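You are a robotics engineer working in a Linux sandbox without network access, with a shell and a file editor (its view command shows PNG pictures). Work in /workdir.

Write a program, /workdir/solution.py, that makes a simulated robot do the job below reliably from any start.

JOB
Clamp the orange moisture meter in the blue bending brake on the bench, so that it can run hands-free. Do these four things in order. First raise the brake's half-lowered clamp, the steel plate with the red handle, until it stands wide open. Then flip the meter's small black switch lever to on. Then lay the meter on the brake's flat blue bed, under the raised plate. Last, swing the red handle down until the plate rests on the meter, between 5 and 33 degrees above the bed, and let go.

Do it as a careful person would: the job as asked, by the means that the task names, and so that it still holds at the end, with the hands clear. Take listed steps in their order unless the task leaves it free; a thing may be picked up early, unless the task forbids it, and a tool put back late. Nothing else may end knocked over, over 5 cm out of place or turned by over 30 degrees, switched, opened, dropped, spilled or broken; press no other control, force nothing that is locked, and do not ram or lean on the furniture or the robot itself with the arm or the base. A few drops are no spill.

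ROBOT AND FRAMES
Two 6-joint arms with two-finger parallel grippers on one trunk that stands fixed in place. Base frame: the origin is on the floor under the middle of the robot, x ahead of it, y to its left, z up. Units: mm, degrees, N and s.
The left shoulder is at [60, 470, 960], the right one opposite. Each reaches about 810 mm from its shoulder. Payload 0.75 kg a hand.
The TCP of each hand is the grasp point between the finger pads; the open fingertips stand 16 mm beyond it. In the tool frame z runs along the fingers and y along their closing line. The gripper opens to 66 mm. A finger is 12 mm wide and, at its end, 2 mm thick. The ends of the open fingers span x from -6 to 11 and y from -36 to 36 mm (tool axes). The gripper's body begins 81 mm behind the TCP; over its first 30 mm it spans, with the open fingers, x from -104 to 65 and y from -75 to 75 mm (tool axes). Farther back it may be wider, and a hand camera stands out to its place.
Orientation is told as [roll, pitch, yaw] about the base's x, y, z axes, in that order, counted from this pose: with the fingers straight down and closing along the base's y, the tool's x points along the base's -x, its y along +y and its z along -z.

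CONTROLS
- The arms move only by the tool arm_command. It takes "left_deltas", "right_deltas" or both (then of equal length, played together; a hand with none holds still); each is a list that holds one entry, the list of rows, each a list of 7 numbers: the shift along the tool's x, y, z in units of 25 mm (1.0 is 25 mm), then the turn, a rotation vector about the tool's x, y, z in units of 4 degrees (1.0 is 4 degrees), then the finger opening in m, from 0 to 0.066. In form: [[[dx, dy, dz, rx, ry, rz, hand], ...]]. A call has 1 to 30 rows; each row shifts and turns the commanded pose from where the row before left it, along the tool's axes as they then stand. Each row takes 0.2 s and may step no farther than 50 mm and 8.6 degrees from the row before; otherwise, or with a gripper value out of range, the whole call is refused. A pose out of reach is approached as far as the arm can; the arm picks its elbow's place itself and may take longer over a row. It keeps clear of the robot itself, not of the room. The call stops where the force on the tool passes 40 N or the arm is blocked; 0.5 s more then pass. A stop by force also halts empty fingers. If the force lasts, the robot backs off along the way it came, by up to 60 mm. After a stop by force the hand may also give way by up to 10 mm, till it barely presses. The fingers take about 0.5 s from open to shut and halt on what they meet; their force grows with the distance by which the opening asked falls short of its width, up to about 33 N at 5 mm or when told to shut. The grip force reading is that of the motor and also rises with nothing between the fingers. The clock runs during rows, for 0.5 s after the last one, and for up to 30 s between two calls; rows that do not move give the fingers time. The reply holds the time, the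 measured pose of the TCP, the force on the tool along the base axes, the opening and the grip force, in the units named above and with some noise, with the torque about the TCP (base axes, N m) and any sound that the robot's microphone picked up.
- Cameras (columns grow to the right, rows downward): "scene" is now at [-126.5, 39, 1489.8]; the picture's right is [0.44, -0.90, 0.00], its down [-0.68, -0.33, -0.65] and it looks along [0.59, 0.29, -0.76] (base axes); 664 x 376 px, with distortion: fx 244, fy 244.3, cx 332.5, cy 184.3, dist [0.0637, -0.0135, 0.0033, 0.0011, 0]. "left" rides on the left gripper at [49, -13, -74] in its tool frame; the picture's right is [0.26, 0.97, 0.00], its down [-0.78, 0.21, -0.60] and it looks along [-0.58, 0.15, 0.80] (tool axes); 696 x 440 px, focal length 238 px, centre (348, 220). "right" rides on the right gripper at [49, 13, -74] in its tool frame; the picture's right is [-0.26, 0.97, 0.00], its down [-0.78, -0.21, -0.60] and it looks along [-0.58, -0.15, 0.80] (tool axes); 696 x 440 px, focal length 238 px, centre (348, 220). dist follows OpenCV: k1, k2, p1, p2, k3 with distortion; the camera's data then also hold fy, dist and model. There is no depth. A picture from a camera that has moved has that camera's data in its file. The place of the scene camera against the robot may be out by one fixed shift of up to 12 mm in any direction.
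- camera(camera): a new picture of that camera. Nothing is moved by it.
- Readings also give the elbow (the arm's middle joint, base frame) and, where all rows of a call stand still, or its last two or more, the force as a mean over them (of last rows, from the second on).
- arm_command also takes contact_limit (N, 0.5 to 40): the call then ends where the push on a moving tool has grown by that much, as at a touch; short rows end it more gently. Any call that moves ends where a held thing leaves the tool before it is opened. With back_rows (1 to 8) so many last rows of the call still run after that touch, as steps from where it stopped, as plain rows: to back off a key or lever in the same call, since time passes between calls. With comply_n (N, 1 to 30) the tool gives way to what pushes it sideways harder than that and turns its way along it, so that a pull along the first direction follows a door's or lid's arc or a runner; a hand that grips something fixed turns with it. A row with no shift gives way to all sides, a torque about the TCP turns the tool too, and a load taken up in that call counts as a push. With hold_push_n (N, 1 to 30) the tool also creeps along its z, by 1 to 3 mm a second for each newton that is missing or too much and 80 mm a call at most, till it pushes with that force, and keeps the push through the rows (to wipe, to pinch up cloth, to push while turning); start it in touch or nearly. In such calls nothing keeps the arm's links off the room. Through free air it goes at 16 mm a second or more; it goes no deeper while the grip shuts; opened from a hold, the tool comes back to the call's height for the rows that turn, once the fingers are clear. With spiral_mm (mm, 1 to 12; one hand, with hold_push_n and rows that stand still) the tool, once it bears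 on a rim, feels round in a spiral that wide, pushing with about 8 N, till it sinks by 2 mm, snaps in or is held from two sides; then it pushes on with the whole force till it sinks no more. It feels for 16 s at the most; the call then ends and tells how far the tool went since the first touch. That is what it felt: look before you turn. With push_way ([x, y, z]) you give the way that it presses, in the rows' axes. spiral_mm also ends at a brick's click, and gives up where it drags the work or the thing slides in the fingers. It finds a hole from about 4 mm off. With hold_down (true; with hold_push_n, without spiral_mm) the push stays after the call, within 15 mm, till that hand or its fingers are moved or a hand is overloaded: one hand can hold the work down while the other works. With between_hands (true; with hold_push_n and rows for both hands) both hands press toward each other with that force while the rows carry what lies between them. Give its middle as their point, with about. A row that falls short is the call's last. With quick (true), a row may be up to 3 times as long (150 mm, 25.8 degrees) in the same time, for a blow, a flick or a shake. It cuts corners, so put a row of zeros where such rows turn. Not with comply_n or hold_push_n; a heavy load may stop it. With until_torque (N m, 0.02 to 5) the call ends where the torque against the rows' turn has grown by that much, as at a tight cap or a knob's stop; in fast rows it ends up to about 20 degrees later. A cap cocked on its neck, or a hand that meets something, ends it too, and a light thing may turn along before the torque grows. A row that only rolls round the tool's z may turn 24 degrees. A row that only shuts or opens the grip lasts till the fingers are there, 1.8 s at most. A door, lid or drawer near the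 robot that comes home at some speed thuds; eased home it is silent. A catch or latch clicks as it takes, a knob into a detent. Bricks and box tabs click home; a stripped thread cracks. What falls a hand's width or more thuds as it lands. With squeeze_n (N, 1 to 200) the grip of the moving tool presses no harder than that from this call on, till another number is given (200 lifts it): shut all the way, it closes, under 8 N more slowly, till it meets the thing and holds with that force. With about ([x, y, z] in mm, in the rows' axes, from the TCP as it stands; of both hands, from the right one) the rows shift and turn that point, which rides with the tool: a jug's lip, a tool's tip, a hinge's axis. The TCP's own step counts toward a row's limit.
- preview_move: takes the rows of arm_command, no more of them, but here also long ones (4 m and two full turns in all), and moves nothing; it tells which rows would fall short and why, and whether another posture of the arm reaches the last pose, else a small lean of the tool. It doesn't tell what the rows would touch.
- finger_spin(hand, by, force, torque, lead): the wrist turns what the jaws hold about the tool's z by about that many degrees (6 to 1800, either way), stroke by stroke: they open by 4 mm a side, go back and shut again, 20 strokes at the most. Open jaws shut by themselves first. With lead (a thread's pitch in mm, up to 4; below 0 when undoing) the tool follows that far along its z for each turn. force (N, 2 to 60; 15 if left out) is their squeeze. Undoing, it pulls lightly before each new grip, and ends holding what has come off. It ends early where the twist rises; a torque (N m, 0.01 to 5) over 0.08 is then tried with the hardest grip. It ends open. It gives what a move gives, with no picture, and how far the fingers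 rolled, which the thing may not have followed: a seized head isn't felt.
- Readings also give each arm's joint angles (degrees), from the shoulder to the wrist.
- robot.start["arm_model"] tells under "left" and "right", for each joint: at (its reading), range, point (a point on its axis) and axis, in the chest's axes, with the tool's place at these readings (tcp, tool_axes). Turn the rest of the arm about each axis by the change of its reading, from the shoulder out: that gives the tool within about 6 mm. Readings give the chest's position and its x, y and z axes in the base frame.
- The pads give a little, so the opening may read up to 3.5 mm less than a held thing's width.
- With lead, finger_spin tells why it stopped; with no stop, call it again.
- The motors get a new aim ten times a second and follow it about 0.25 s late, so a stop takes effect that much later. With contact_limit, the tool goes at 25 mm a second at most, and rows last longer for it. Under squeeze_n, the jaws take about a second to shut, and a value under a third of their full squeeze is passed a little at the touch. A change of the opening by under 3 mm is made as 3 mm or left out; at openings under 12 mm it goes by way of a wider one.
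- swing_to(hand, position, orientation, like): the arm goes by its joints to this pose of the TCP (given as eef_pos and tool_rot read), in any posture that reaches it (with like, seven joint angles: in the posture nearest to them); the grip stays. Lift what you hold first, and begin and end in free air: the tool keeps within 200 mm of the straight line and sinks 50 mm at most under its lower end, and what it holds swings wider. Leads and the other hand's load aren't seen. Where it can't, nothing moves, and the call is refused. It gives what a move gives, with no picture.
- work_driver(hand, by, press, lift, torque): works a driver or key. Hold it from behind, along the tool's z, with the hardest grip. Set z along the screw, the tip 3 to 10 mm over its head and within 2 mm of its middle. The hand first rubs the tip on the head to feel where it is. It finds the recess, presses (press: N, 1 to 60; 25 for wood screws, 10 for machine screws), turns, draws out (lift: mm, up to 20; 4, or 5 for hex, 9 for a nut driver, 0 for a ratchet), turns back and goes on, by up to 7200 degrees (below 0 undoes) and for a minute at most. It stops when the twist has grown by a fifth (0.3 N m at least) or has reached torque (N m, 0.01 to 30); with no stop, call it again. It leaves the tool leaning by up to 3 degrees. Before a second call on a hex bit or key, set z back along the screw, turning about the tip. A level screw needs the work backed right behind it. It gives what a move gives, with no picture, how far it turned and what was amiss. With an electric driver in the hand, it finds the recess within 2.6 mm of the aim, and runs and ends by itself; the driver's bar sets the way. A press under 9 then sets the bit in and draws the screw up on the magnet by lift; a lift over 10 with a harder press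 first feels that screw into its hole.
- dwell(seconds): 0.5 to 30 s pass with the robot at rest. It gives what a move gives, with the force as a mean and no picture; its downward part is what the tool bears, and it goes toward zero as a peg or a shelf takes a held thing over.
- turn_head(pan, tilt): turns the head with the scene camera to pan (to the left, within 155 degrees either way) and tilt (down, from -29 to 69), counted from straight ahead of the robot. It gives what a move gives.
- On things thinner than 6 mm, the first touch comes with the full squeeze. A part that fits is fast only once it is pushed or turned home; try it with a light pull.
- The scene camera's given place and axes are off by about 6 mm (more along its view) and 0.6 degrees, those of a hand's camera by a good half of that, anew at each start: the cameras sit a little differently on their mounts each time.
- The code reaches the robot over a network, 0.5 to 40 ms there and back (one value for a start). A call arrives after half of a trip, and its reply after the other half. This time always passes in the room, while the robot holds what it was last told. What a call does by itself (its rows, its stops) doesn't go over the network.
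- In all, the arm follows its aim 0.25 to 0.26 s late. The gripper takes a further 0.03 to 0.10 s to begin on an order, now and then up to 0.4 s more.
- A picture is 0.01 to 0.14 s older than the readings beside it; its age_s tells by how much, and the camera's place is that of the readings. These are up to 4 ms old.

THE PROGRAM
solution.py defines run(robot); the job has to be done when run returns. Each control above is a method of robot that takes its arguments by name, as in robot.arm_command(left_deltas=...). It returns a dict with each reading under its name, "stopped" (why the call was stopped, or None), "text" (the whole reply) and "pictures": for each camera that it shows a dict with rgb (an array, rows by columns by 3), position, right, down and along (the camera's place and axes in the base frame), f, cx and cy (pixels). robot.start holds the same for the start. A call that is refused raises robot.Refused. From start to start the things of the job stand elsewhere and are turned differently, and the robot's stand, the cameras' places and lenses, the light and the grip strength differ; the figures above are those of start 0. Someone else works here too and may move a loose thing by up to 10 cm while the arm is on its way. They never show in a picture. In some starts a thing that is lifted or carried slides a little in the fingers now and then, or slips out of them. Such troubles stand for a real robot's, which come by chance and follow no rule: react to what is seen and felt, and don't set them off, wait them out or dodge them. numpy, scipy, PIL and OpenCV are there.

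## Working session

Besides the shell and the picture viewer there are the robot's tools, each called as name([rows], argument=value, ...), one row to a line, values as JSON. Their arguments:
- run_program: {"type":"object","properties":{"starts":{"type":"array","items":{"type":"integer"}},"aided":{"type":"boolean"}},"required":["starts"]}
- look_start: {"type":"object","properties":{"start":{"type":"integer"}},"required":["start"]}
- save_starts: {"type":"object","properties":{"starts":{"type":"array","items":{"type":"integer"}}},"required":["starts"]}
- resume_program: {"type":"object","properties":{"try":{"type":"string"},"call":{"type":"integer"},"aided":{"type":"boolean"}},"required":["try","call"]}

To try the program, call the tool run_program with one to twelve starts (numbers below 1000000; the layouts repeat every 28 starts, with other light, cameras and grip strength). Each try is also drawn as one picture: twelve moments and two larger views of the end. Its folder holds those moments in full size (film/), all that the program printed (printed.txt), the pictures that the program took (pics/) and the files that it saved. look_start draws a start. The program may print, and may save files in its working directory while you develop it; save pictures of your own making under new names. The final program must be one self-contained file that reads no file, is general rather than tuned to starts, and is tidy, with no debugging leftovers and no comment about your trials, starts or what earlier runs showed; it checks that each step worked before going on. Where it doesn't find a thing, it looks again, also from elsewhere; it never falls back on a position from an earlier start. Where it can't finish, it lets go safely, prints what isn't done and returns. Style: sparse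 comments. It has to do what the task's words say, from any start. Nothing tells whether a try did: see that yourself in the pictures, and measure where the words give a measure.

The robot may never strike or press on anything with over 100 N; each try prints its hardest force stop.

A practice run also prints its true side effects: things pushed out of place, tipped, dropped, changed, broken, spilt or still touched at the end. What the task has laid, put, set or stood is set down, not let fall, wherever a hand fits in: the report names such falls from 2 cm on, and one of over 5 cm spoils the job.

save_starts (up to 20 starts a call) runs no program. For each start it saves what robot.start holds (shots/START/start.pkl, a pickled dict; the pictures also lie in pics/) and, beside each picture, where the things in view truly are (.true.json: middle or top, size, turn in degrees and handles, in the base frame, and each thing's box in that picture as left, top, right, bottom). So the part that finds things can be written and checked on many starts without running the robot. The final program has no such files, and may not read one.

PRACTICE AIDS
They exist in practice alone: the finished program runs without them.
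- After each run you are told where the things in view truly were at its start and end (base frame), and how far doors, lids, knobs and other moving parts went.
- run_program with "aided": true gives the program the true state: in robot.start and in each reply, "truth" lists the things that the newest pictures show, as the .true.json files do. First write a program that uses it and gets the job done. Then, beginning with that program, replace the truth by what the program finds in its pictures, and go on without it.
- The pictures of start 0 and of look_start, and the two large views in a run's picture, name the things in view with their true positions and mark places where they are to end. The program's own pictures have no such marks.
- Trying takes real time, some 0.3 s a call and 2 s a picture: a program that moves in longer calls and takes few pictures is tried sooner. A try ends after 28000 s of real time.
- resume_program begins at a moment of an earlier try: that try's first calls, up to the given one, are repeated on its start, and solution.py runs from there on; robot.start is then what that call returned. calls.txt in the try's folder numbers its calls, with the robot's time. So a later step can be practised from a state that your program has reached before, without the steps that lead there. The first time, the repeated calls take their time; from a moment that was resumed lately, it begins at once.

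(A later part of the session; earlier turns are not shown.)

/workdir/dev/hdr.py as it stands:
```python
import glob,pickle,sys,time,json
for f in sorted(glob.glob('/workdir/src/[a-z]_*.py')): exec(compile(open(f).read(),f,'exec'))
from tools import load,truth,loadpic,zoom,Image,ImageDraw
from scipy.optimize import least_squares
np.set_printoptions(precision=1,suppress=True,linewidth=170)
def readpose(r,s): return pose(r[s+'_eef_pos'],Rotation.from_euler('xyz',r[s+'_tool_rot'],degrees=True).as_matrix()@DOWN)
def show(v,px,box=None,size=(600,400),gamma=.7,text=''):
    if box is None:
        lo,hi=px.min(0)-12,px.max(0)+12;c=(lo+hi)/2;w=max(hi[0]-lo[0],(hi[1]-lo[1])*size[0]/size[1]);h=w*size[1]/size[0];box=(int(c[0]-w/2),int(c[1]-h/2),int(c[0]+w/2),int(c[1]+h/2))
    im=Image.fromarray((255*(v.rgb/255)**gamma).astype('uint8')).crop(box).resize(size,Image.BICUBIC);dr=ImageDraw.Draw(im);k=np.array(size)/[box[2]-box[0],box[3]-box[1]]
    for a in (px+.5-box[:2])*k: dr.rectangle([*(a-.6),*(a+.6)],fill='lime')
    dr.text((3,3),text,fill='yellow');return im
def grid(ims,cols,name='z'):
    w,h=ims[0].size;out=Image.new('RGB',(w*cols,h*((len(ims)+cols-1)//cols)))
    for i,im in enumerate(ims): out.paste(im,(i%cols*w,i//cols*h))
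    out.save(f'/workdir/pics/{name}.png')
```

```bash
cd /workdir && cat src/d_see.py src/e_find.py
```

```text
# ---------------------------------------------------------------- pictures

SHAPE_SLACK = 0.3


class View:
    """A picture with its camera, and the colour maps that edges are sought in."""

    def __init__(self, picture):
        u, _, vt = np.linalg.svd(np.array([picture["right"], picture["down"], picture["along"]], float).T)
        self.camera = pose(picture["position"], u @ vt)
        self.focus = np.array([picture["f"], picture.get("fy", picture["f"])])
        self.centre = np.array([picture["cx"], picture["cy"]])
        self.dist = np.array(picture.get("dist", np.zeros(5)), float)
        self.rgb = cv2.GaussianBlur(np.asarray(picture["rgb"], np.float32), (0, 0), 0.7)
        self.size = np.array(self.rgb.shape[1::-1])
        self.blocked = np.zeros(self.rgb.shape[:2], np.uint8)
        r, g, b = np.moveaxis(np.log(self.rgb + 12), 2, 0)
        root = np.sqrt(self.rgb + 4)
        self.maps = {"any": np.dstack([g, 2 * (b - r)]) / 0.25,
                     "light": g / 0.25,
                     "blue": (b - r) / 0.25,
                     "red": (r - g - np.abs(g - b)) / 0.2,
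                     "orange": (root[..., 0] - root[..., 1]) / 0.6}

    def project(self, points):
        """Pixels of points given in the camera's frame."""
        xy = points[..., :2] / np.maximum(points[..., 2:], 1.0)
        x, y = np.moveaxis(np.clip(xy, -1.9, 1.9), -1, 0)
        k1, k2, p1, p2, k3 = self.dist
        r2 = x * x + y * y
        radial = 1 + r2 * (k1 + r2 * (k2 + r2 * k3))
        bent = [x * radial + 2 * p1 * x * y + p2 * (r2 + 2 * x * x), y * radial + p1 * (r2 + 2 * y * y) + 2 * p2 * x * y]
        return np.stack(bent, -1) * self.focus + self.centre

    def on_plane(self, pixels, height):
        """Where the rays through these pixels meet a level plane."""
        K = np.array([[self.focus[0], 0, self.centre[0]], [0, self.focus[1], self.centre[1]], [0, 0, 1]])
        xy = cv2.undistortPoints(np.asarray(pixels, float).reshape(-1, 1, 2), K, self.dist)[:, 0]
        rays = np.c_[xy, np.ones(len(xy))] @ self.camera[:3, :3].T
        return self.camera[:3, 3] + rays * (height - self.camera[2, 3]) / np.minimum(rays[:, 2:], -1e-3)

    def shows(self, pixels):
        inside = ((pixels > 4) & (pixels < self.size - 5)).all(-1)
        x, y = np.moveaxis(np.clip(pixels, 0, self.size - 1).astype(int), -1, 0)
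        return inside & (self.blocked[y, x] == 0)

    def sample(self, image, pixels):
        flat = pixels.reshape(-1, pixels.shape[-2], 2).astype(np.float32)
        out = cv2.remap(image, flat, None, cv2.INTER_LINEAR, borderMode=cv2.BORDER_REPLICATE)
        return out.reshape(pixels.shape[:-1] + (-1,))

    def edges(self, kind, pixels, normals, reach, keep=5):
        """Offsets along the normals, and strengths, of the clearest steps down in a colour map."""
        offsets = np.arange(-reach - 1.5, reach + 1.6, 0.5)
        spots = pixels[:, None] + offsets[:, None] * normals[:, None]
        colour = self.sample(self.maps[kind], spots)
        step = colour[:, :-4] - colour[:, 4:]
        step = np.linalg.norm(step, axis=2) if kind == "any" else step[..., 0]
        a, b, c = step[:, :-2], step[:, 1:-1], step[:, 2:]
        offsets = offsets[3:-3] + 0.25 * (c - a) / np.maximum(2 * b - a - c, 1e-6)
        strength = np.where((b >= a) & (b > c) & (b > 0.2) & self.shows(spots[:, 3:-3]), np.tanh(b), 0)
        best = np.argsort(-strength, axis=1)[:, :keep]
        return np.take_along_axis(np.clip(offsets, -99, 99), best, 1), np.take_along_axis(strength, best, 1)


# An outline gives, for an eye in its own frame, points with their tangent steps and outward directions.

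def segment(a, b, outward, step):
    a, b = np.asarray(a, float), np.asarray(b, float)
    count = max(1, int(np.linalg.norm(b - a) / step))
    points = a + (np.arange(count)[:, None] + 0.5) / count * (b - a)
    return np.stack(np.broadcast_arrays(points, (b - a) / count, outward), 1)


def box_edges(solid, step):
    parts = []
    for F, half in zip(solid.frames, solid.half):
        for axis, s, t in itertools.product(range(3), (-1, 1), (-1, 1)):
            side, along = np.roll([0, s, t], axis), np.roll([1, 0, 0], axis)
            parts.append(segment(*apply(F, [(side - along) * half, (side + along) * half]), F[:3, :3] @ side, step))
    return np.concatenate(parts)


def frame_edges(x, y0, y1, z, step):
    corners = np.array([(-x, y0, z), (x, y0, z), (x, y1, z), (-x, y1, z)], float)
    return np.concatenate([segment(a, b, unit(np.cross(UP, b - a)), step)
                           for a, b in zip(corners, np.roll(corners, -1, 0))])


def sharp(edges):
    return lambda eye: edges


def rounded(edges, radius):
    """The silhouette of tubes round these edges; of only their outer quarter, where they have an outside."""
    centre, step, outward = np.moveaxis(edges, 1, 0)
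    tangent = unit(step)

    def outline(eye):
        toward = eye - centre
        toward -= tangent * (toward * tangent).sum(1, keepdims=True)
        lean = np.minimum(radius / np.linalg.norm(toward, axis=1, keepdims=True), 1)
        normals = [lean * unit(toward) + way * np.sqrt(1 - lean ** 2) * np.cross(tangent, unit(toward)) for way in (-1, 1)]
        return np.concatenate([np.stack([centre + radius * n, step, n], 1)[(n * outward).min(1) >= 0] for n in normals])
    return outline


class Fit:
    """Finds the values at which the outlines of some things lie on a picture's edges.

    things maps a name to (outline, colour map) pairs. arrange(values) gives the camera's pose and
    each thing's pose; solids maps names to the boxes that hide what lies behind them.
    """

    def __init__(self, view, things, solids, arrange, start, spread, reach=30, guesses=150):
        self.view, self.things, self.solids, self.arrange = view, things, solids, arrange
        self.start, self.spread = np.array(start, float), np.array(spread, float)
        self.values = self.start.copy()
        rng = np.random.default_rng(0)
        rounds = ((reach, guesses, 1.0, (reach / 5, reach / 8, 3, 2, 1.5)), (reach / 3, guesses // 5, 0.25, (3, 2, 1.5, 1.2)),
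                  (4, 1, 0, (1.5, 1.2, 1.0)), (3, 1, 0, (1.0, 1.0)))
        for reach, count, scatter, blurs in rounds:
            trials = rng.normal(size=(max(count, 1), len(self.spread))) * scatter
            trials[0] = 0
            self.refine(reach, trials, blurs)

    def gather(self, reach):
        view = self.view
        camera, poses = self.arrange(self.values)
        nudged = [self.arrange(self.values + 0.01 * d) for d in np.diag(self.spread)]
        solid = [item for name, boxes in self.solids.items() for item in boxes.moved(poses[name]).items]
        found = []
        for name, outlines in self.things.items():
            T = inverse(camera) @ poses[name]
            for outline, kind in outlines:
                point, step, outward = np.moveaxis(outline(inverse(T)[:3, 3]), 1, 0)
                seen = view.shows(view.project(apply(T, point))) & (apply(T, point)[:, 2] > 25)
                if solid:
                    seen &= ~Boxes(solid).hides(camera[:3, 3], apply(poses[name], point))
                if not seen.any():
                    continue
                point, step, outward = point[seen], step[seen], outward[seen]
                pixel = view.project(apply(T, point))
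                along = view.project(apply(T, point + step)) - pixel
                normal = unit(along[:, ::-1] * [1, -1] + 1e-9)
                normal *= np.sign(((view.project(apply(T, point + outward)) - pixel) * normal).sum(1) + 1e-9)[:, None]
                slope = [((view.project(apply(inverse(c) @ p[name], point)) - pixel) * normal).sum(1) * 100 for c, p in nudged]
                weight = np.minimum(np.linalg.norm(along, axis=1) / 4, 1.5)
                slack = np.hypot(1, SHAPE_SLACK * view.focus[0] / apply(T, point)[:, 2:])
                offsets, strengths = view.edges(kind, pixel, normal, reach)
                found.append((np.full(len(point), name), pixel, weight, np.transpose(slope) / slack, offsets / slack, strengths))
        return [np.concatenate(column) for column in zip(*found)]

    def refine(self, reach, trials, blurs):
        self.seen, self.matched = dict.fromkeys(self.things, 0.0), dict.fromkeys(self.things, 0.0)
        self.score, self.doubt = 0.0, self.spread
        found = self.gather(reach)
        if not found:
            return
        names, self.pixels, weight, slope, offsets, strengths = found
        gone = (self.values - self.start) / self.spread
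        for blur in (*blurs, blurs[-1]):
            likely = strengths * np.exp(-0.5 * ((offsets - (trials @ slope.T)[..., None]) / blur) ** 2)
            target, match = offsets[np.arange(len(offsets)), likely.argmax(2)], likely.max(2) * weight
            score = 0.4 * match.sum(1) - 0.5 * ((trials + gone) ** 2).sum(1)
            pull = match[..., None] * slope / blur ** 2
            information = np.swapaxes(pull, 1, 2) @ slope + np.eye(len(gone))
            trials = np.linalg.solve(information, ((pull * target[..., None]).sum(1) - gone)[..., None])[..., 0]
        best = score.argmax()
        self.values = self.values + trials[best] * self.spread
        self.score = score[best]
        self.doubt = np.sqrt(np.diag(np.linalg.inv(information[best]))) * self.spread
        for name in self.things:
            self.seen[name], self.matched[name] = weight[names == name].sum(), match[best, names == name].sum()

    def share(self, name):
        return self.matched[name] / max(self.seen[name], 1e-6)

    def clear(self, name, length=40.0, share=0.5):
        return self.seen[name] > length and self.share(name) > share


# ---------------------------------------------------------------- shapes

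FINGER = np.array([(8.6, 33.2, 16.0), (-1.3, 33.0, 16.0), (-20.0, 37.7, -40.0), (17.4, 49.4, -25.0)])


def finger_corners(opening):
    """Each finger's two tip corners, then a point on its inner edge and one on its outer ridge."""
    return [(FINGER + [0, (opening - OPEN) / 2, 0]) * [1, way, 1] for way in (-1, 1)]


def finger_outline():
    return sharp(np.concatenate([
        part for a, b, c, d in finger_corners(OPEN)
        for part in (segment(a, b, UP, 2), segment(b, c, [-1, 0, 0], 3), segment(a, d, [0, np.sign(a[1]), 0.5], 2))]))


def handle_outline(step):
    x, (_, y, z) = BAR_HALF, BAR
    tubes = [((15 - x, y, z), (x - 15, y, z)), ((-x, y, 14), (-x, y, z - 14)), ((x, y, 14), (x, y, z - 14))]
    return rounded(np.concatenate([segment(a, b, np.zeros(3), step) for a, b in tubes]), BAR_RADIUS)


OUTLINES = {
    "bench": [(sharp(segment((*BENCH_CORNER, 0), (150, BENCH_CORNER[1], 0), [0, -1, 0], 5)), "any"),
              (sharp(segment((*BENCH_CORNER, 0), (BENCH_CORNER[0], 60, 0), [-1, 0, 0], 5)), "any")],
    "brake": [(sharp(box_edges(BRAKE_BODY, 5)), "any")],
    "clamp": [(sharp(box_edges(CLAMP_PLATE, 6)), "any"), (handle_outline(3), "red")],
    "meter": [(rounded(box_edges(boxes([(-20.4, 20.4, -57.8, 57.8, 7.4, 20.2)]), 2.5), 7.45), "orange")],
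    "display": [(sharp(frame_edges(24.0, 15.6, 45.3, DISPLAY_Z, 2)), "orange")]}
SOLIDS = {"brake": BRAKE_BODY + Boxes(SURROUNDINGS.items[1:]),
          "clamp": CLAMP_PLATE + Boxes((T, np.add(spans, [2.3, -2.3] * 3)) for T, spans in CLAMP_HANDLE.items),
          "meter": boxes([(-23, 23, -60, 60, 0, 27)])}


# ---------------------------------------------------------------- searching

def colour_at(view, image, points):
    """A map's values at points of the room, and which of these the picture shows."""
    local = apply(inverse(view.camera), points.reshape(-1, 3)).reshape(points.shape)
    pixels = view.project(local)
    return view.sample(image, pixels)[..., 0], view.shows(pixels) & (local[..., 2] > 25)


def search_brake(view):
    """The place and clamp angle at which the bed looks bluest and the handle reddest."""
    blue, red = (np.clip(view.maps[kind] / 2, 0, 1) for kind in ("blue", "red"))
    bed = np.array([(x, y, BED_Z) for x in (-118, -60, 0, 60, 118) for y in (-187, -150, -115)], float)
    beside = np.array([(x, -212, BED_Z) for x in (-110, -55, 0, 55, 110)] + [(x, -175, BED_Z) for x in (-150, 150)], float)
    bar = BAR + np.outer(np.linspace(-80, 80, 5), [1, 0, 0])
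    x, y, yaw = np.mgrid[330:900:8, -250:520:8, -24:25:8].reshape(3, -1)
    places = pose(np.c_[x, y, np.full(len(x), BENCH_Z)], turn(2, yaw))

    def mean(image, points):
        chunks = [np.prod(colour_at(view, image, apply(part, points)), 0).mean(1)
                  for part in np.array_split(places, len(places) // 20000 + 1)]
        return np.concatenate(chunks)

    score = mean(blue, bed) - 0.7 * mean(blue, beside)
    keep = np.argsort(-score)[:400]
    places, score = places[keep], score[keep]
    angles = np.arange(0.0, 86.0, 5.0)
    total = score + 0.4 * np.array([mean(cv2.dilate(red, np.ones((3, 3))), apply(clamp_frame(a), bar)) for a in angles])
    i, j = np.unravel_index(total.argmax(), total.shape)
    return places[j], angles[i], total[i, j]


def search_meter(view, brake, count=3):
    """The likeliest poses of an orange case with a grey display on the bench or on the bed."""
    root = np.sqrt(view.rgb + 4)
    orange = np.clip(np.minimum(root[..., 0] - root[..., 1], 2 * (root[..., 1] - root[..., 2])), 0, 3.5)
    cell = 3.0
    y, x = np.mgrid[-380:140:cell, -360:330:cell]
    v, u = np.mgrid[-30:31, -30:31] * cell
    walls = SOLIDS["brake"].moved(brake)
    found = []
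    for level, allowed in ((0.0, (x > -290) & (y > -315) & ((np.abs(x) > 140) | (y < -150))),
                           (BED_Z, (np.abs(x) < 145) & (y > -215) & (y < -20))):
        points = apply(brake, np.dstack([x, y, np.full(x.shape, level + 24)]))
        colour, seen = colour_at(view, orange, points)
        seen = (seen & ~walls.hides(view.camera[:3, 3], points.reshape(-1, 3)).reshape(x.shape)).astype(np.float32)

        def mean(mask):
            mask = mask.astype(np.float32) / mask.sum()
            share = cv2.filter2D(seen, -1, mask)
            return cv2.filter2D(colour * seen, -1, mask) / np.maximum(share, 1e-3), share

        for yaw in range(-180, 180, 8):
            across, along, _ = np.moveaxis(np.dstack([u, v, 0 * u]) @ turn(2, yaw), 2, 0)
            inside = (np.abs(across) < 26) & (np.abs(along) < 63)
            around = (np.abs(across) < 46) & (np.abs(along) < 83) & ((np.abs(across) > 33) | (np.abs(along) > 70))
            (case, shown), (rim, _) = mean(inside & (np.abs(along - 30) > 17)), mean(around)
            display, display_shown = mean((np.abs(across) < 20) & (np.abs(along - 30) < 11))
            score = (case - rim + 0.3 * (case - display) * display_shown) * np.minimum(shown / 0.8, 1) * allowed
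            i = np.unravel_index(score.argmax(), score.shape)
            found.append((score[i], brake @ flat_pose(x[i], y[i], level, yaw)))
    best = []
    for score, T in sorted(found, key=lambda item: -item[0]):
        if score > 0.45 and all(gap(T, other)[0] > 25 or gap(T, other)[1] > 40 for other in best):
            best.append(T)
    return best[:count]


def shows_digits(view, meter):
    """Whether the display is lit; None where the view doesn't tell."""
    y, x = np.mgrid[22:40, -18:19]
    points = apply(meter, np.dstack([x, y, np.full(x.shape, DISPLAY_Z)]))
    light, seen = colour_at(view, view.maps["light"], points)
    seen &= ~boxes([(-11, 11, -46, -9, 28, 61)], meter).hides(view.camera[:3, 3], points.reshape(-1, 3)).reshape(x.shape)
    top, bottom = view.project(apply(inverse(view.camera), points[[0, -1], 18]))
    if seen.mean() < 0.35 or np.linalg.norm(top - bottom) < 14:
        return None
    ink = np.percentile(cv2.morphologyEx(light, cv2.MORPH_BLACKHAT, np.ones((7, 7)))[seen], 85)
    return True if ink > 0.7 else False if ink < 0.3 else None


def nudged(T, values):
    """A pose shifted by three values and turned by three more about its own origin."""
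    return pose(T[:3, 3] + values[:3], from_vector(values[3:6]) @ T[:3, :3])


def nudge_about(pivot, values):
    return nudged(pose(pivot), values) @ pose(-pivot)


def slid(T, values):
    return pose(T[:3, 3] + values[:3], turn(2, values[3]) @ T[:3, :3])
```

```bash
cd /workdir && cat src/f_sight.py; cat dev/log.py dev/s.sh dev/build.py; ls dev; ls -d runs/* tries/* 2>/dev/null | tail -30; ls
```

```text
# How far the meter may shift (mm) and turn (degrees) between two looks.
LYING_SPREAD = np.array([4, 4, 0.3, 0.1, 0.1, 3])
HELD_SPREAD = np.array([1.5, 4, 3, 4, 1, 1.5])


class Sight:
    """What is known of the brake and the meter. The brake, once found, anchors all cameras."""

    def __init__(self, rig):
        self.rig = rig
        self.brake = self.angle = self.meter = None
        self.lit = False
        self.looked_from = {}
        self.scene_error = np.zeros(6)
        self.mounts = {}

    def places(self, angle, meter):
        places = {"bench": self.brake, "brake": self.brake, "clamp": self.brake @ clamp_frame(angle)}
        return places if meter is None else {**places, "meter": meter, "display": meter}

    def calibrate(self, arm, picture):
        """Find how a hand's camera sits on its mount from the open fingers in its picture."""
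        view = View(picture)
        given = inverse(arm.read_pose) @ view.camera
        fit = Fit(view, {"fingers": [(finger_outline(), "any")]}, {},
                  lambda v: (nudged(given, v), {"fingers": np.eye(4)}), np.zeros(6), [3.5] * 3 + [0.3] * 3, 40, 400)
        if fit.share("fingers") > self.mounts.get(arm.side, (0, None))[0]:
            self.mounts[arm.side] = fit.share("fingers"), nudged(given, fit.values)

    def hand_view(self, arm):
        picture = self.rig.picture(arm.side)
        if self.mounts[arm.side][0] < 0.8 and arm.reading("opening") > OPEN - 1:
            self.calibrate(arm, picture)
        view, mount = View(picture), self.mounts[arm.side][1]
        view.camera = arm.pose @ mount
        for corners in finger_corners(arm.reading("opening")):
            a, b, c, d = view.project(apply(inverse(mount), corners))
            wedge = [d + 900 * unit(d - a) - [0, 200], d, a, b, b + 900 * unit(c - b), [a[0] + 2000 * np.sign(d[0] - a[0]), 900]]
            cv2.fillPoly(view.blocked, [np.int32(wedge)], 1)
        view.blocked = cv2.dilate(view.blocked, np.ones((7, 7)))
        self.block_arms(view, [other for other in self.rig.arms.values() if other is not arm])
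        return view

    def scene_view(self):
        view = View(self.rig.picture("scene"))
        view.camera = nudged(view.camera, self.scene_error)
        self.block_arms(view, self.rig.arms.values())
        return view

    @staticmethod
    def block_arms(view, arms):
        for arm in arms:
            centres, radii = arm.spheres(arm.q, arm.reading("opening"))
            centres = apply(inverse(view.camera), centres)
            for centre, radius in zip(centres, radii):
                if centre[2] > radius + 10 and np.abs(centre[:2]).max() < 1.9 * centre[2]:
                    size = view.focus[0] * radius / centre[2]
                    cv2.circle(view.blocked, tuple(map(int, view.project(centre))), int(size), 1, -1)

    def find_brake(self, view):
        guess, angle, score = search_brake(view)
        fit = Fit(view, {name: OUTLINES[name] for name in ("brake", "clamp")}, {name: SOLIDS[name] for name in ("brake", "clamp")},
                  lambda v: (shifted(view.camera, [0, 0, v[5]]), {"brake": slid(guess, v), "clamp": slid(guess, v) @ clamp_frame(v[4])}),
                  [0, 0, 0, 0, angle, 0], [10, 10, 3, 4, 5, 7], 14)
        if score < 0.5 or min(fit.share("brake"), fit.share("clamp")) < 0.45:
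            return False
        self.brake, self.angle = slid(guess, fit.values), fit.values[4]
        self.scene_error[2] += fit.values[5]
        view.camera = shifted(view.camera, [0, 0, fit.values[5]])
        return True

    def match(self, view, pivot, camera_spread, angle, meter, meter_spread, held=False, reach=30, guesses=200):
        """Fit the camera's error about a pivot, the clamp's angle (a guess and its spread) and the meter's pose at once."""
        centre = apply(inverse(meter), pivot) if held else np.zeros(3)

        def arrange(v):
            error = nudge_about(pivot, v)
            moved = None if meter is None else meter @ nudge_about(centre, v[7:])
            return error @ view.camera, self.places(v[6], error @ moved if held else moved)

        names = self.places(0, meter)
        fit = Fit(view, {name: OUTLINES[name] for name in names}, {name: SOLIDS[name] for name in names if name in SOLIDS},
                  arrange, np.r_[np.zeros(6), angle[0], np.zeros(6)],
                  np.r_[np.repeat(camera_spread, 3), angle[1], meter_spread], reach, guesses)
        fit.camera, places = arrange(fit.values)
        fit.angle, fit.meter = fit.values[6], places.get("meter")
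        fit.anchored = fit.clear("brake") or fit.clear("bench")
        fit.clamp_clear = fit.clear("brake", share=0.42) and fit.clear("clamp", share=0.45)
        fit.meter_clear = meter is not None and fit.clear("meter", 12, 0.4) and fit.clear("display", 5, 0.5)
        fit.meter_gone = meter is not None and fit.seen["meter"] > 20 and fit.share("meter") < 0.25
        return fit

    def search(self, view, camera_spread=(1, 0.2)):
        """The best fit among the places where a view seems to show the meter, or None."""
        fits = [self.match(view, view.camera[:3, 3], camera_spread, (self.angle, 0.5), guess, (5, 5, 0.3, 0.1, 0.1, 6),
                           reach=16, guesses=100) for guess in search_meter(view, self.brake)]
        return max((fit for fit in fits if fit.meter_clear), default=None,
                   key=lambda fit: (fit.matched["meter"] + fit.matched["display"]) * fit.share("display"))

    def on_bed(self, meter):
        return meter[..., 2, 3] - self.brake[2, 3] > BED_Z / 2

    def lay_flat(self, meter):
        """A lying meter's pose, put level on the bed or the bench."""
        return flat_pose(*meter[:2, 3], self.brake[2, 3] + BED_Z * self.on_bed(meter), yaw_of(meter))

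    def beneath(self, meter):
        """Where a lifted meter would lie if it were lowered straight down."""
        x, y, z = apply(inverse(self.brake), meter[:3, 3])
        over_bed = z > BED_Z / 2 and BRAKE_BODY.distance(np.array([x, y, BED_Z])) < 3
        return flat_pose(*meter[:2, 3], self.brake[2, 3] + BED_Z * over_bed, yaw_of(meter))

    def survey(self):
        """Update the clamp and the meter from the scene camera's picture."""
        view = self.scene_view()

        def match(angle):
            return self.match(view, view.camera[:3, 3], (3, 0.5), (angle, 3), self.meter, (3, 3, 0.3, 0.1, 0.1, 3), reach=12)

        fit = match(self.angle)
        if fit.seen["clamp"] > 40 and not fit.clear("clamp"):
            fit = max([fit, *map(match, range(4, 86, 9))], key=lambda fit: fit.score)
        if fit.clear("brake"):
            view.camera = fit.camera
        if fit.clear("clamp"):
            self.angle = fit.angle
        fit = self.search(view) or fit
        if fit.meter_clear:
            self.meter = self.lay_flat(fit.meter)
        return fit

    def doubt(self, arm):
        """How far, in mm and degrees, a hand may be from where it is taken to be."""
        travel = np.linalg.norm((arm.q - self.looked_from.get(arm.side, 1e3)) * MM_PER_DEGREE)
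        return np.array([min(2 + 0.02 * travel, 10), min(0.7 + 0.005 * travel, 2.5)])

    def correct(self, arm, camera):
        tool = camera @ inverse(self.mounts[arm.side][1])
        arm.shift, arm.twist = tool[:3, 3] - arm.read_pose[:3, 3], tool[:3, :3] @ arm.read_pose[:3, :3].T
        self.looked_from[arm.side] = arm.q

    def look_at_clamp(self, arm, angle_spread):
        """Correct an arm's pose and the clamp's angle from its camera's picture."""
        view, spread, tcp = self.hand_view(arm), self.doubt(arm), arm.pose[:3, 3]
        fits = []
        for jolt in np.random.default_rng(0).normal(size=(6, 6)) * np.repeat(0.7 * spread, 3):
            fits.append(self.match(view, tcp, spread, (self.angle, angle_spread), self.meter, LYING_SPREAD, reach=36, guesses=300))
            fit = max(fits, key=lambda fit: fit.score)
            if fit.clear("brake") and fit.clear("clamp"):
                break
            view.camera = nudge_about(tcp, jolt) @ fit.camera
        if fit.clamp_clear:
            self.correct(arm, fit.camera)
            self.angle = fit.angle
        return fit

    def look(self, arm, held=None):
        """Correct an arm's pose and the meter's from its camera's picture. held is the meter's pose in the hand."""
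        view, spread, tcp = self.hand_view(arm), self.doubt(arm), arm.pose[:3, 3]
        meter, freedom = (self.meter, LYING_SPREAD) if held is None else (arm.pose @ held, HELD_SPREAD)
        for wider in (1, 2.2):
            fit = self.match(view, tcp, spread * min(wider, 1.6), (self.angle, 0.3), meter, freedom * wider,
                             held is not None, 30 * wider, int(200 * wider ** 2))
            if fit.meter_clear:
                break
        if held is None and not fit.meter_clear:
            if fit.anchored:
                view.camera, spread = fit.camera, (1.5, 0.4)
            fit = self.search(view, spread) or fit
        if fit.anchored or (fit.meter_clear and held is None):
            self.correct(arm, fit.camera)
        fit.lit = None
        if fit.meter_clear:
            meter = arm.pose @ self.mounts[arm.side][1] @ inverse(fit.camera) @ fit.meter
            self.meter = meter if held is not None else self.lay_flat(meter)
            view.camera = fit.camera
            fit.lit = shows_digits(view, fit.meter)
            self.lit = self.lit if fit.lit is None else fit.lit
        return fit
import pickle,traceback,time
from PIL import Image,ImageDraw
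np.set_printoptions(precision=1,suppress=True,linewidth=190)
LOG=[];LOOKS=[];LOGF=open('dbg.txt','w')
def dbg(*a): print(len(LOG),*a,file=LOGF,flush=True)
_call=Rig.call
def call(self,name,**kw):
    r=_call(self,name,**kw);LOG.append((name,kw,{k:v for k,v in r.items() if k!='pictures'}))
    if name=='arm_command':
        s='left' if 'left_deltas' in kw else 'right';arm=self.arms[s]
        extra=[f'{k}={v}' for k,v in r.items() if not k.startswith(('left_','right_','chest','head','left joints','right joints','stops so')) and k not in('time_s','text','stopped','truth','pictures','taken')]
        dbg(' ',s[0],'n',len(kw[s+'_deltas'][0]),'t',r['time_s'],'at',arm.pose[:3,3],'F',np.array(r[s+'_force']).round().astype(int),'o',r[s+'_opening'],(r['stopped'] or '')[:90],*extra)
    return r
Rig.call=call
def overlay(view,px,name):
    a=(255*(view.rgb/255)**.75).astype('uint8');a[(view.blocked>0)&(a[...,2]<220),2]+=25;im=Image.fromarray(a);im=im.resize((im.width*2,im.height*2),Image.BICUBIC);d=ImageDraw.Draw(im)
    for p in (px+.5)*2: d.rectangle([*(p-.6),*(p+.6)],fill='lime')
    im.save(f'fit_{len(LOG):03d}_{name}.jpg',quality=85)
def true_of(name):
    for t in (LOG[-1][2].get('truth') or []):
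        if t['name']==name: return t
def desc(T,B): L=inverse(B)@T;return '(%.1f,%.1f,%.1f|%.1f)'%(*L[:3,3],yaw_of(L))
def truth_text():
    m,w,c=(true_of(n) for n in('moisture meter','moisture meter power switch','flashing brake clamp'));o=''
    if c: dbg.piv=np.array(c['pivot'])-[0,0,121];o+=' TRUE a%.1f'%c['now']
    if m and hasattr(dbg,'piv'): o+=' TRUE '+desc(flat_pose(*m['centre'][:2],m['foot_top_z'][0],m['yaw'])@pose([0,-6.5,0]),pose(dbg.piv))+' tilt%s'%m['tilt']
    if w: o+=' TRUE sw%.0f'%(w['now']-25)
    return o
_look=Sight.look
def look(self,arm,held=None,*a,**k):
    t=time.process_time();f=_look(self,arm,held,*a,**k);v=f.view
    overlay(v,getattr(f,'pixels',np.zeros((0,2))),arm.side)
    LOOKS.append((len(LOG),arm.side,f.camera,f.meter,f.meter_clear,self.brake,self.angle,np.packbits(v.blocked>0),true_of('moisture meter power switch')))
    rel='' if self.meter is None else inverse(self.meter)@arm.pose
    dbg('LOOK',arm.side[0],'held' if held is not None else '',f.values[:6],' '.join('%s %d/%.2f'%(n[:2],f.seen[n],f.share(n)) for n in f.seen),'a%.1f'%self.angle,'' if self.meter is None else desc(self.meter,self.brake)+' tcp '+str(rel[:3,3])+' t%.0f'%np.degrees(np.arcsin(rel[1,2])),'' if f.meter_clear else 'NOMETER','' if f.lit is None else 'ON' if f.lit else 'off',truth_text());return f
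Sight.look=look
_lc=Sight.look_at_clamp
def look_at_clamp(self,arm,*a):
    f=_lc(self,arm,*a);v=f.view
    overlay(v,getattr(f,'pixels',np.zeros((0,2))),arm.side)
    LOOKS.append((len(LOG),arm.side,f.camera,f.meter,f.meter_clear,self.brake,self.angle,np.packbits(v.blocked>0),true_of('moisture meter power switch')))
    dbg('CLOOK',arm.side[0],f.values[:6],' '.join('%s %d/%.2f'%(n[:2],f.seen[n],f.share(n)) for n in f.seen),'a%.1f'%self.angle,'' if f.clamp_clear else 'NOCLAMP',truth_text());return f
Sight.look_at_clamp=look_at_clamp
_survey=Sight.survey
def survey(self):
    r=_survey(self);overlay(r.view,r.pixels,'scene');dbg('SURVEY',r.meter_clear,' '.join('%s %d/%.2f'%(n[:2],r.seen[n],r.share(n)) for n in r.seen),'a%.1f'%self.angle,'' if self.meter is None else desc(self.meter,self.brake),truth_text() if LOG else '');return r
Sight.survey=survey
def traced(name):
    fn=getattr(Job,name)
    def w(self,*a,**k):
        dbg('==',name,*[x.side if isinstance(x,Arm) else (desc(x,self.sight.brake) if x[2,3]>500 else 'g%.0f t%.0f c%+d'%(x[1,3],np.degrees(np.arcsin(x[1,2])),np.sign(x[1,0]))) if isinstance(x,np.ndarray) else x for x in a if not callable(x)])
        try: return fn(self,*a,**k)
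        except Exception as e: dbg('!!',name,repr(e));raise
    setattr(Job,name,w)
for n in('swing','carry','flip','take','set_down','stroke','let_go','find_meter','lower_clamp'): traced(n)
_run=run
def run(robot):
    try: _run(robot)
    finally: pickle.dump(LOG,open('log.pkl','wb'));pickle.dump(LOOKS,open('looks.pkl','wb'))
#!/bin/bash
# usage: s.sh RUNDIR [from] [to]  : compact log
awk -v a=${2:-0} -v b=${3:-9999} '$1>=a && $1<=b' /workdir/runs/$1/dbg.txt | sed -e 's/stopped in row/STOP/; s/(.* hand): the force on the tool passed its limit at/F/; s/(the readings are.*//; s/ lever None//; s/TRUE a85.0 //; s/ TRUE sw/ sw/; s/cl 0\/0.00 //; s/  */ /g' | cut -c1-230
import sys,glob
src=''.join(open(f).read() for f in sorted(glob.glob('/workdir/src/[a-z]_*.py')))
for f in sys.argv[1:]: src+='\n\n'+open(f).read()
open('/workdir/solution.py','w').write(src)
ba.pkl
ba.py
base.py
build.py
c1.py
cal.pkl
cal.py
cal2.py
e1.py
e2.py
f1.py
f2.py
f3.py
hdr.py
jk.py
jl.py
jm.py
jp.py
jq.py
kin.py
lagrows.pkl
lk.py
log.py
m2.py
m3.py
p1.py
pl.py
pl_before.txt
s.sh
s1.py
s2.py
seq.pkl
sheet.py
src_010
study.py
t.py
tools.py
wr.py
x1.py
x2.py
xc.py
runs/002_start1
runs/004_start0
runs/005_start0
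runs/006_start0
runs/007_start0
runs/007_start3
runs/007_start7
runs/008_start0
runs/009_start1
runs/009_start2
runs/009_start3
runs/009_start8
runs/009_start9
runs/010_start13
runs/010_start22
runs/010_start26
runs/010_start6
runs/010_start7
runs/010_start9
runs/011_start32
runs/011_start33
runs/011_start38
runs/011_start39
runs/011_start40
runs/011_start42
dev
pics
runs
shots
solution.py
src
start0
summ.py
```

```bash
cd /workdir && cp -r src dev/src_011 && cat dev/jq.py; cat dev/pl.py; cat dev/pl_before.txt; dev/s.sh 011_start42 | grep -nE '==|!!|STOP|heard|SURVEY' | head -80
```

```text
import pickle,numpy as np
from scipy.optimize import least_squares
np.set_printoptions(precision=2,suppress=True,linewidth=200)
SEQ=pickle.load(open('seq.pkl','rb'));ALL=[x for s in SEQ for x in s if x['reach']>300 and x['free']]
for j in range(6):
  for fw in(0,1):
    S=[x for x in ALL if x['ok'][j] and x['fw'][j]==fw]
    y=np.array([x['lag'][j] for x in S]);X=np.array([[1,(x['reach']-450)/100,x['held'],x['m']] for x in S],float)
    p=least_squares(lambda p:X@p-y,np.zeros(4),loss='soft_l1',f_scale=.2).x;print(j+1,fw,len(S),p,'mad %.2f -> %.2f'%(1.48*np.median(abs(y-np.median(y))),1.48*np.median(abs(y-X@p))))
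CUR=np.array([[0.3,1.8,0.4,0.2,0.6,0.25],[-0.2,0.1,-0.6,-0.2,0.1,-0.2]]);SH=np.array([0,0,0,.8,.8,.5])
B0=np.array([[.18,2.0,.55,-.1,.35,.15],[-.1,0,-.2,-.45,0,-.05]]);B1=np.array([[0,.38,0,0,0,0],[0,.1,0,0,0,0]])
def run(kind,g=.2,L=150,gl=1,sh=SH):
    E=[]
    for seq in SEQ:
        glob=np.zeros((2,6));loc=np.zeros((2,6))
        for x in seq:
            base=CUR if kind=='cur' else B0+B1*(x['reach']-450)/100
            if kind!='cur': loc=loc*np.exp(-x['travel']/L)
            P=base+glob+loc;pred=np.where(x['fw'],P[1],P[0]);miss=(x['lag']-pred)*x['ok']
            if x['reach']>300 and x['travel']<150 and x['ok'].any() and x['free']: E.append(np.linalg.norm(x['J']@miss))
            if not x['free']: continue
            w=np.where([~x['fw'],x['fw']],1,sh)
            if kind=='cur': glob=glob+miss*w
            else:
                k=g*(x['reach']>300);glob=glob+k*miss*w;loc=loc+(gl-k)*miss*w
    E=np.array(E);return np.percentile(E,[50,75,90,97])
print('cur',run('cur'))
print('static',run('n',0,1,0))
for g in(0,.15,.3):
  for L in(40,150,600):
    for gl in(.5,1): print(g,L,gl,run('n',g,L,gl),run('n',g,L,gl,np.array([.5,.3,.4,.8,.8,.8])))
exec(open('hdr.py').read())
class RB: pass
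def tmeter(T):
    m=T['moisture meter'];M=flat_pose(*m['centre'][:2],m['foot_top_z'][0],m['yaw']);return M@pose([0,-6.5,0])
def desc(T,B): L=inverse(B)@T;return '(%d,%d,%d|%d)'%(*L[:3,3].round(),round(yaw_of(L)))
def gd(G): return 'g%d t%d c%+d'%(G[1,3],np.degrees(np.arcsin(G[1,2])).round(),np.sign(G[1,0]))
cache={}
def setup(s):
    r=RB();r.start=load(s);rig=Rig(r);S=Sight(rig);T=truth(s);b=tuple(T['flashing brake clamp']['pivot'][:2]);S.brake=flat_pose(*b,860,0);S.angle=85;S.meter=tmeter(T);P=Planner(rig,S)
    if b not in cache: t=time.time();P.prepare();cache[b]=P.spots,P.beds,P.lay_worth,P.flip_worth;print(b,'prep',time.time()-t,len(P.spots.poses),'best bed',P.beds.ease.max(),'lay',P.lay_worth.max(),'flip',P.flip_worth.max())
    P.spots,P.beds,P.lay_worth,P.flip_worth=cache[b];return rig,S,P
def chain(S,P):
    sw=False;out=[desc(S.meter,S.brake)]
    for step in range(6):
        for o in P.options(sw):
            if o[0]=='flip':
                out.append('FLIP %s %s e%.0f'%(o[1].side[0],gd(o[2]),P.flips(S.meter[None]).max()));sw=True;break
            bed=o[3][2,3]>900;t=time.time();path=P.meter_route(o[1],o[2],o[3])
            if path is None: out.append('x');continue
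            e=[P.reach_ease(o[1],m[None],o[2][None])[0,0] for m in(S.meter,o[3])]
            out.append('%s %s e%.0f/%.0f n%d>%s'%(o[1].side[0],gd(o[2]),*e,len(path),desc(o[3],S.brake))+(' q3=%.0f'%o[1].solve(o[3]@o[2])[0][2] if bed else ''));S.meter=o[3];break
        else: out.append('STUCK');break
        if S.meter[2,3]>900: break
    return out
if __name__=='__main__':
  for s in range(28):
    rig,S,P=setup(s);print(s,*chain(S,P),sep='  ')
(570.0, 235.0) prep 1.7294402122497559 146 best bed 12.104793250188692 lay 12.104793250188692 flip 14.117534847493214
0  (-145,-246,0|-66)  r g-2 t15 c-1 e18/18 n19>(-215,-225,0|0)  FLIP l g36 t0 c-1 e12  r g-10 t50 c+1 e15/15 n41>(-60,-146,100|-25) q3=45
(570.0, 185.0) prep 1.6404526233673096 146 best bed 14.083720011720505 lay 14.083720011720505 flip 16.992282713614077
1  (-176,-231,0|-31)  r g-2 t15 c-1 e18/18 n13>(-215,-225,0|0)  FLIP l g36 t0 c-1 e12  r g-10 t44 c+1 e17/17 n37>(-40,-146,100|-25) q3=47
2  (-174,-231,0|160)  r g-2 t-30 c-1 e18/18 n13>(-215,-185,0|-180)  FLIP r g36 t-40 c-1 e18  l g-2 t0 c-1 e13/17 n20>(-200,-225,0|-105)  l g-10 t50 c+1 e15/15 n35>(-50,-138,100|-60) q3=48
3  (-196,-233,0|-91)  l g-10 t20 c+1 e18/16 n33>(-230,-145,0|0)  FLIP l g36 t-20 c-1 e16  r g-36 t44 c+1 e16/16 n37>(-50,-146,100|-25) q3=45
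4  (-185,-252,0|-49)  r g-2 t15 c-1 e18/18 n12>(-215,-225,0|0)  FLIP l g36 t0 c-1 e12  r g-10 t50 c+1 e15/15 n41>(-60,-146,100|-25) q3=45
5  (-102,-224,0|177)  r g10 t-38 c-1 e18/18 n24>(-215,-185,0|-180)  FLIP r g36 t-40 c-1 e18  l g-2 t0 c-1 e13/17 n20>(-200,-225,0|-105)  l g-10 t50 c+1 e15/15 n35>(-50,-138,100|-60) q3=48
6  (-155,-204,0|-105)  l g-36 t30 c+1 e18/18 n9>(-200,-225,0|-135)  FLIP r g36 t-30 c-1 e18  l g-10 t30 c+1 e18/18 n5>(-185,-225,0|-120)  l g-10 t50 c+1 e15/15 n44>(-50,-138,100|-60) q3=48
(620.0, 235.0) prep 1.0654394626617432 146 best bed 8.100351573606627 lay 8.100351573606627 flip 11.329922556451633
7  (-204,-253,0|-74)  r g-2 t15 c-1 e18/18 n17>(-215,-225,0|0)  FLIP l g36 t0 c-1 e12  r g-10 t60 c+1 e12/11 n42>(-60,-146,100|-30) q3=42
8  (-147,-254,0|83)  FLIP l g22 t-30 c-1 e16  l g10 t-30 c-1 e18/18 n11>(-200,-225,0|45)  r g-22 t50 c+1 e15/15 n45>(-50,-146,100|-25) q3=48
9  (-192,-237,0|-9)  r g-10 t38 c+1 e18/18 n12>(-230,-145,0|0)  FLIP l g36 t-20 c-1 e16  r g-36 t44 c+1 e16/16 n37>(-50,-146,100|-25) q3=45
10  (-196,-227,0|-114)  l g-10 t20 c+1 e18/16 n39>(-230,-145,0|0)  FLIP l g36 t-20 c-1 e16  r g-36 t44 c+1 e16/16 n37>(-50,-146,100|-25) q3=45
11  (-181,-217,0|64)  FLIP l g22 t-30 c-1 e17  l g10 t-30 c-1 e18/18 n6>(-200,-225,0|45)  r g-22 t50 c+1 e15/15 n45>(-50,-146,100|-25) q3=48
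12  (-186,-229,0|-40)  r g-2 t15 c-1 e18/18 n14>(-215,-225,0|0)  FLIP l g36 t0 c-1 e12  r g-10 t44 c+1 e17/17 n37>(-40,-146,100|-25) q3=47
13  (-133,-214,0|76)  l g36 t-50 c-1 e8/15 n4>(-155,-205,0|75)  l g36 t-38 c-1 e18/18 n4>(-170,-225,0|75)  FLIP l g36 t-50 c-1 e11  l g-2 t-50 c-1 e8/14 n36>(-60,-146,100|60) q3=80
(570.0, 285.0) prep 1.3601055145263672 146 best bed 15.962010107207444 lay 15.962010107207444 flip 15.759428579374257
14  (-210,-178,0|-8)  r g-10 t38 c+1 e18/18 n6>(-230,-145,0|0)  FLIP l g36 t-20 c-1 e16  l g2 t30 c+1 e14/18 n47>(-60,-146,100|-60) q3=56
15  (-157,-233,0|113)  l g10 t-30 c-1 e17/18 n16>(-200,-225,0|45)  FLIP l g22 t-30 c-1 e18  r g-22 t50 c+1 e15/15 n45>(-50,-146,100|-25) q3=48
16  (-153,-210,0|-102)  l g-36 t30 c+1 e18/18 n10>(-200,-225,0|-135)  FLIP r g36 t-30 c-1 e18  l g-10 t30 c+1 e18/18 n5>(-185,-225,0|-120)  l g-10 t50 c+1 e15/15 n44>(-50,-138,100|-60) q3=48
17  (-210,-170,0|11)  r g-36 t38 c+1 e18/18 n5>(-230,-145,0|0)  FLIP l g36 t-20 c-1 e16  r g-36 t44 c+1 e16/16 n37>(-50,-146,100|-25) q3=45
(620.0, 185.0) prep 1.2473931312561035 146 best bed 11.49231348824356 lay 11.49231348824356 flip 13.851050569297017
18  (-219,-240,0|-7)  r g-10 t38 c+1 e18/18 n11>(-230,-145,0|0)  FLIP l g36 t-20 c-1 e16  r g-36 t44 c+1 e16/17 n37>(-50,-146,100|-30) q3=47
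19  (-158,-239,0|107)  l g10 t-30 c-1 e18/18 n15>(-200,-225,0|45)  FLIP l g22 t-30 c-1 e18  r g-22 t50 c+1 e15/15 n45>(-50,-146,100|-25) q3=48
20  (-126,-241,0|-52)  r g-14 t15 c-1 e18/18 n19>(-215,-225,0|0)  FLIP l g36 t0 c-1 e12  r g-10 t44 c+1 e17/17 n37>(-40,-146,100|-25) q3=47
21  (-193,-231,0|-19)  r g-10 t38 c+1 e18/18 n12>(-230,-145,0|0)  FLIP l g36 t-20 c-1 e16  l g2 t30 c+1 e14/18 n47>(-60,-146,100|-60) q3=55
22  (-132,-236,0|-58)  r g-10 t30 c+1 e18/18 n18>(-200,-225,0|-135)  FLIP r g36 t-40 c-1 e18  l g-10 t38 c+1 e18/18 n5>(-185,-225,0|-120)  r g-10 t44 c+1 e17/17 n47>(-40,-146,100|-60) q3=47
23  (-141,-228,0|-3)  r g-10 t38 c+1 e18/18 n26>(-230,-145,0|0)  FLIP l g36 t-20 c-1 e15  r g-10 t38 c+1 e18/17 n36>(-60,-146,100|-25) q3=44
24  (-150,-201,0|-75)  l g-10 t38 c+1 e18/18 n4>(-155,-225,0|-75)  r g-14 t15 c-1 e15/18 n21>(-215,-225,0|0)  FLIP l g36 t0 c-1 e12  r g-10 t60 c+1 e12/11 n42>(-60,-146,100|-30) q3=42
25  (-183,-235,0|-56)  r g-10 t30 c+1 e18/18 n17>(-200,-225,0|-135)  FLIP r g36 t-40 c-1 e18  l g-10 t38 c+1 e18/18 n5>(-185,-225,0|-120)  r g-10 t44 c+1 e17/17 n47>(-40,-146,100|-60) q3=47
26  (-219,-122,0|-3)  FLIP l g36 t-10 c-1 e11  r g-36 t38 c+1 e18/18 n32>(-50,-146,100|-25) q3=54
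27  (-160,-196,0|-110)  l g-36 t30 c+1 e18/18 n8>(-185,-225,0|-135)  FLIP r g36 t-40 c-1 e18  l g-36 t30 c+1 e18/18 n8>(-170,-225,0|-105)  r g-10 t44 c+1 e17/17 n39>(-40,-146,100|-60) q3=47
1:2 SURVEY True be 52/0.75 br 198/0.70 cl 112/0.63 me 25/0.67 di 11/0.71 a35.7 (-207.9,-178.0,0.0|-8.6) TRUE a35.0 TRUE (-209.9,-178.4,0.0|-8.0) tilt0 sw-25
2:2 == swing 85.0
4:3 !! swing Trouble('no free way for the left arm')
6:4 == swing 85.0
28:26 SURVEY True be 52/0.77 br 204/0.74 cl 96/0.73 me 25/0.67 di 10/0.73 a85.2 (-208.0,-178.0,0.0|-8.3) TRUE (-209.9,-178.4,0.0|-8.0) tilt0 sw-25
29:26 == find_meter
30:27 SURVEY True be 52/0.77 br 204/0.74 cl 96/0.72 me 25/0.67 di 10/0.74 a85.3 (-208.0,-178.1,0.0|-8.2) TRUE (-209.9,-178.4,0.0|-8.0) tilt0 sw-25
31:27 == carry right g-10 t38 c+1 (-230.0,-145.0,0.0|-0.0)
32:27 == take right g-10 t38 c+1
43:37 == set_down (-230.0,-145.0,0.0|-0.0)
50:43 == let_go
56:48 == carry right g-22 t38 c+1 (-230.0,-145.0,0.0|-0.0)
57:48 == take right g-22 t38 c+1
68:58 == set_down (-230.0,-145.0,0.0|-0.0)
73:62 == let_go
79:67 == flip left g36 t-20 c-1 g-14 t46 c+1
80:67 == take left g36 t-20 c-1
95:81 == stroke right g-14 t46 c+1
98:84 r n 26 t 149.4 at [356.9 88. 901.9] F [5 5 0] o 0.0 STOP 23 F 40 N (the readin stopped in row 23 (right hand)=the force on the tool passed its limit at 40 N 
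104:89 == let_go
110:94 == carry right g-36 t38 c+1 (-215.0,-165.0,0.0|-0.0)
111:94 == take right g-36 t38 c+1
126:108 == set_down (-215.0,-165.0,0.0|-0.0)
132:113 == let_go
138:118 == carry right g-10 t38 c+1 (-230.0,-145.0,0.0|-0.0)
139:118 == take right g-10 t38 c+1
150:128 == set_down (-230.0,-145.0,0.0|-0.0)
157:134 == let_go
163:139 == flip left g36 t-20 c-1 g-14 t46 c+1
164:139 == take left g36 t-20 c-1
181:155 == stroke right g-14 t46 c+1
184:158 r n 24 t 267.5 at [356.6 86.7 902.4] F [7 7 1] o 0.0 STOP 23 F 40 N (the readin stopped in row 23 (right hand)=the force on the tool passed its limit at 40 N 
190:163 == let_go
196:168 == carry right g-22 t38 c+1 (-230.0,-145.0,0.0|-0.0)
197:168 == take right g-22 t38 c+1
213:183 == set_down (-230.0,-145.0,0.0|-0.0)
218:187 == let_go
224:192 == flip left g36 t-20 c-1 g-15 t50 c+1
225:192 == take left g36 t-20 c-1
242:208 == stroke right g-15 t50 c+1
246:212 r n 3 t 362.1 at [358.2 92.1 902.7] F [ 5 6 -1] o 0.0 STOP 3 F 40 N (the reading stopped in row 3 (right hand)=the force on the tool passed its limit at 40 N 
252:217 == let_go
260:224 == find_meter
261:225 SURVEY True be 52/0.75 br 197/0.73 cl 96/0.72 me 25/0.68 di 10/0.68 a85.3 (-208.4,-131.9,0.0|2.0) TRUE (-210.8,-131.5,0.0|2.0) tilt0 sw-24
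262:225 == flip left g36 t-10 c-1 g-7 t23 c+1
263:225 == take left g36 t-10 c-1
304:265 == stroke right g-7 t23 c+1
307:268 r n 27 t 455.4 at [348.4 120. 915.3] F [ -8 -30 3] o 0.0 heard=click
313:273 == let_go
319:278 == carry right g-36 t44 c+1 (-215.0,-165.0,0.0|-0.0)
320:278 == take right g-36 t44 c+1
335:292 == set_down (-215.0,-165.0,0.0|-0.0)
340:296 == let_go
346:301 == carry left g-36 t20 c+1 (-185.0,-225.0,0.0|-60.0)
347:301 == take left g-36 t20 c+1
397:350 !! carry Trouble("the left arm can't reach")
398:350 == set_down (-223.6,-243.0,0.0|-14.7)
403:354 == let_go
406:356 !! let_go Trouble("the left arm can't reach")
407:356 !! set_down Trouble("the left arm can't reach")
410:358 == find_meter
411:359 SURVEY True be 43/0.70 br 211/0.74 cl 96/0.71 me 29/0.72 di 12/0.78 a85.4 (-262.5,-270.2,0.0|-22.9) TRUE (-263.5,-270.0,0.0|-23.0) tilt0 sw25
412:359 == carry left g-10 t10 c+1 (-185.0,-225.0,0.0|-60.0)
413:359 == take left g-10 t10 c+1
430:375 == set_down (-185.0,-225.0,0.0|-60.0)
437:381 == let_go
443:386 == carry left g-10 t38 c+1 (-30.0,-138.0,100.0|-60.0)
444:386 == take left g-10 t38 c+1
465:406 == set_down (-30.0,-138.0,100.0|-60.0)
470:410 == let_go
476:415 == lower_clamp
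477:415 == swing 17.0
496:434 SURVEY True be 52/0.76 br 196/0.73 cl 110/0.63 me 13/0.84 di 5/0.55 a17.9 (-29.7,-139.2,100.0|-62.0) TRUE a17.9 TRUE (-28.6,-137.2,100.0|-60.0) tilt0 sw25
```

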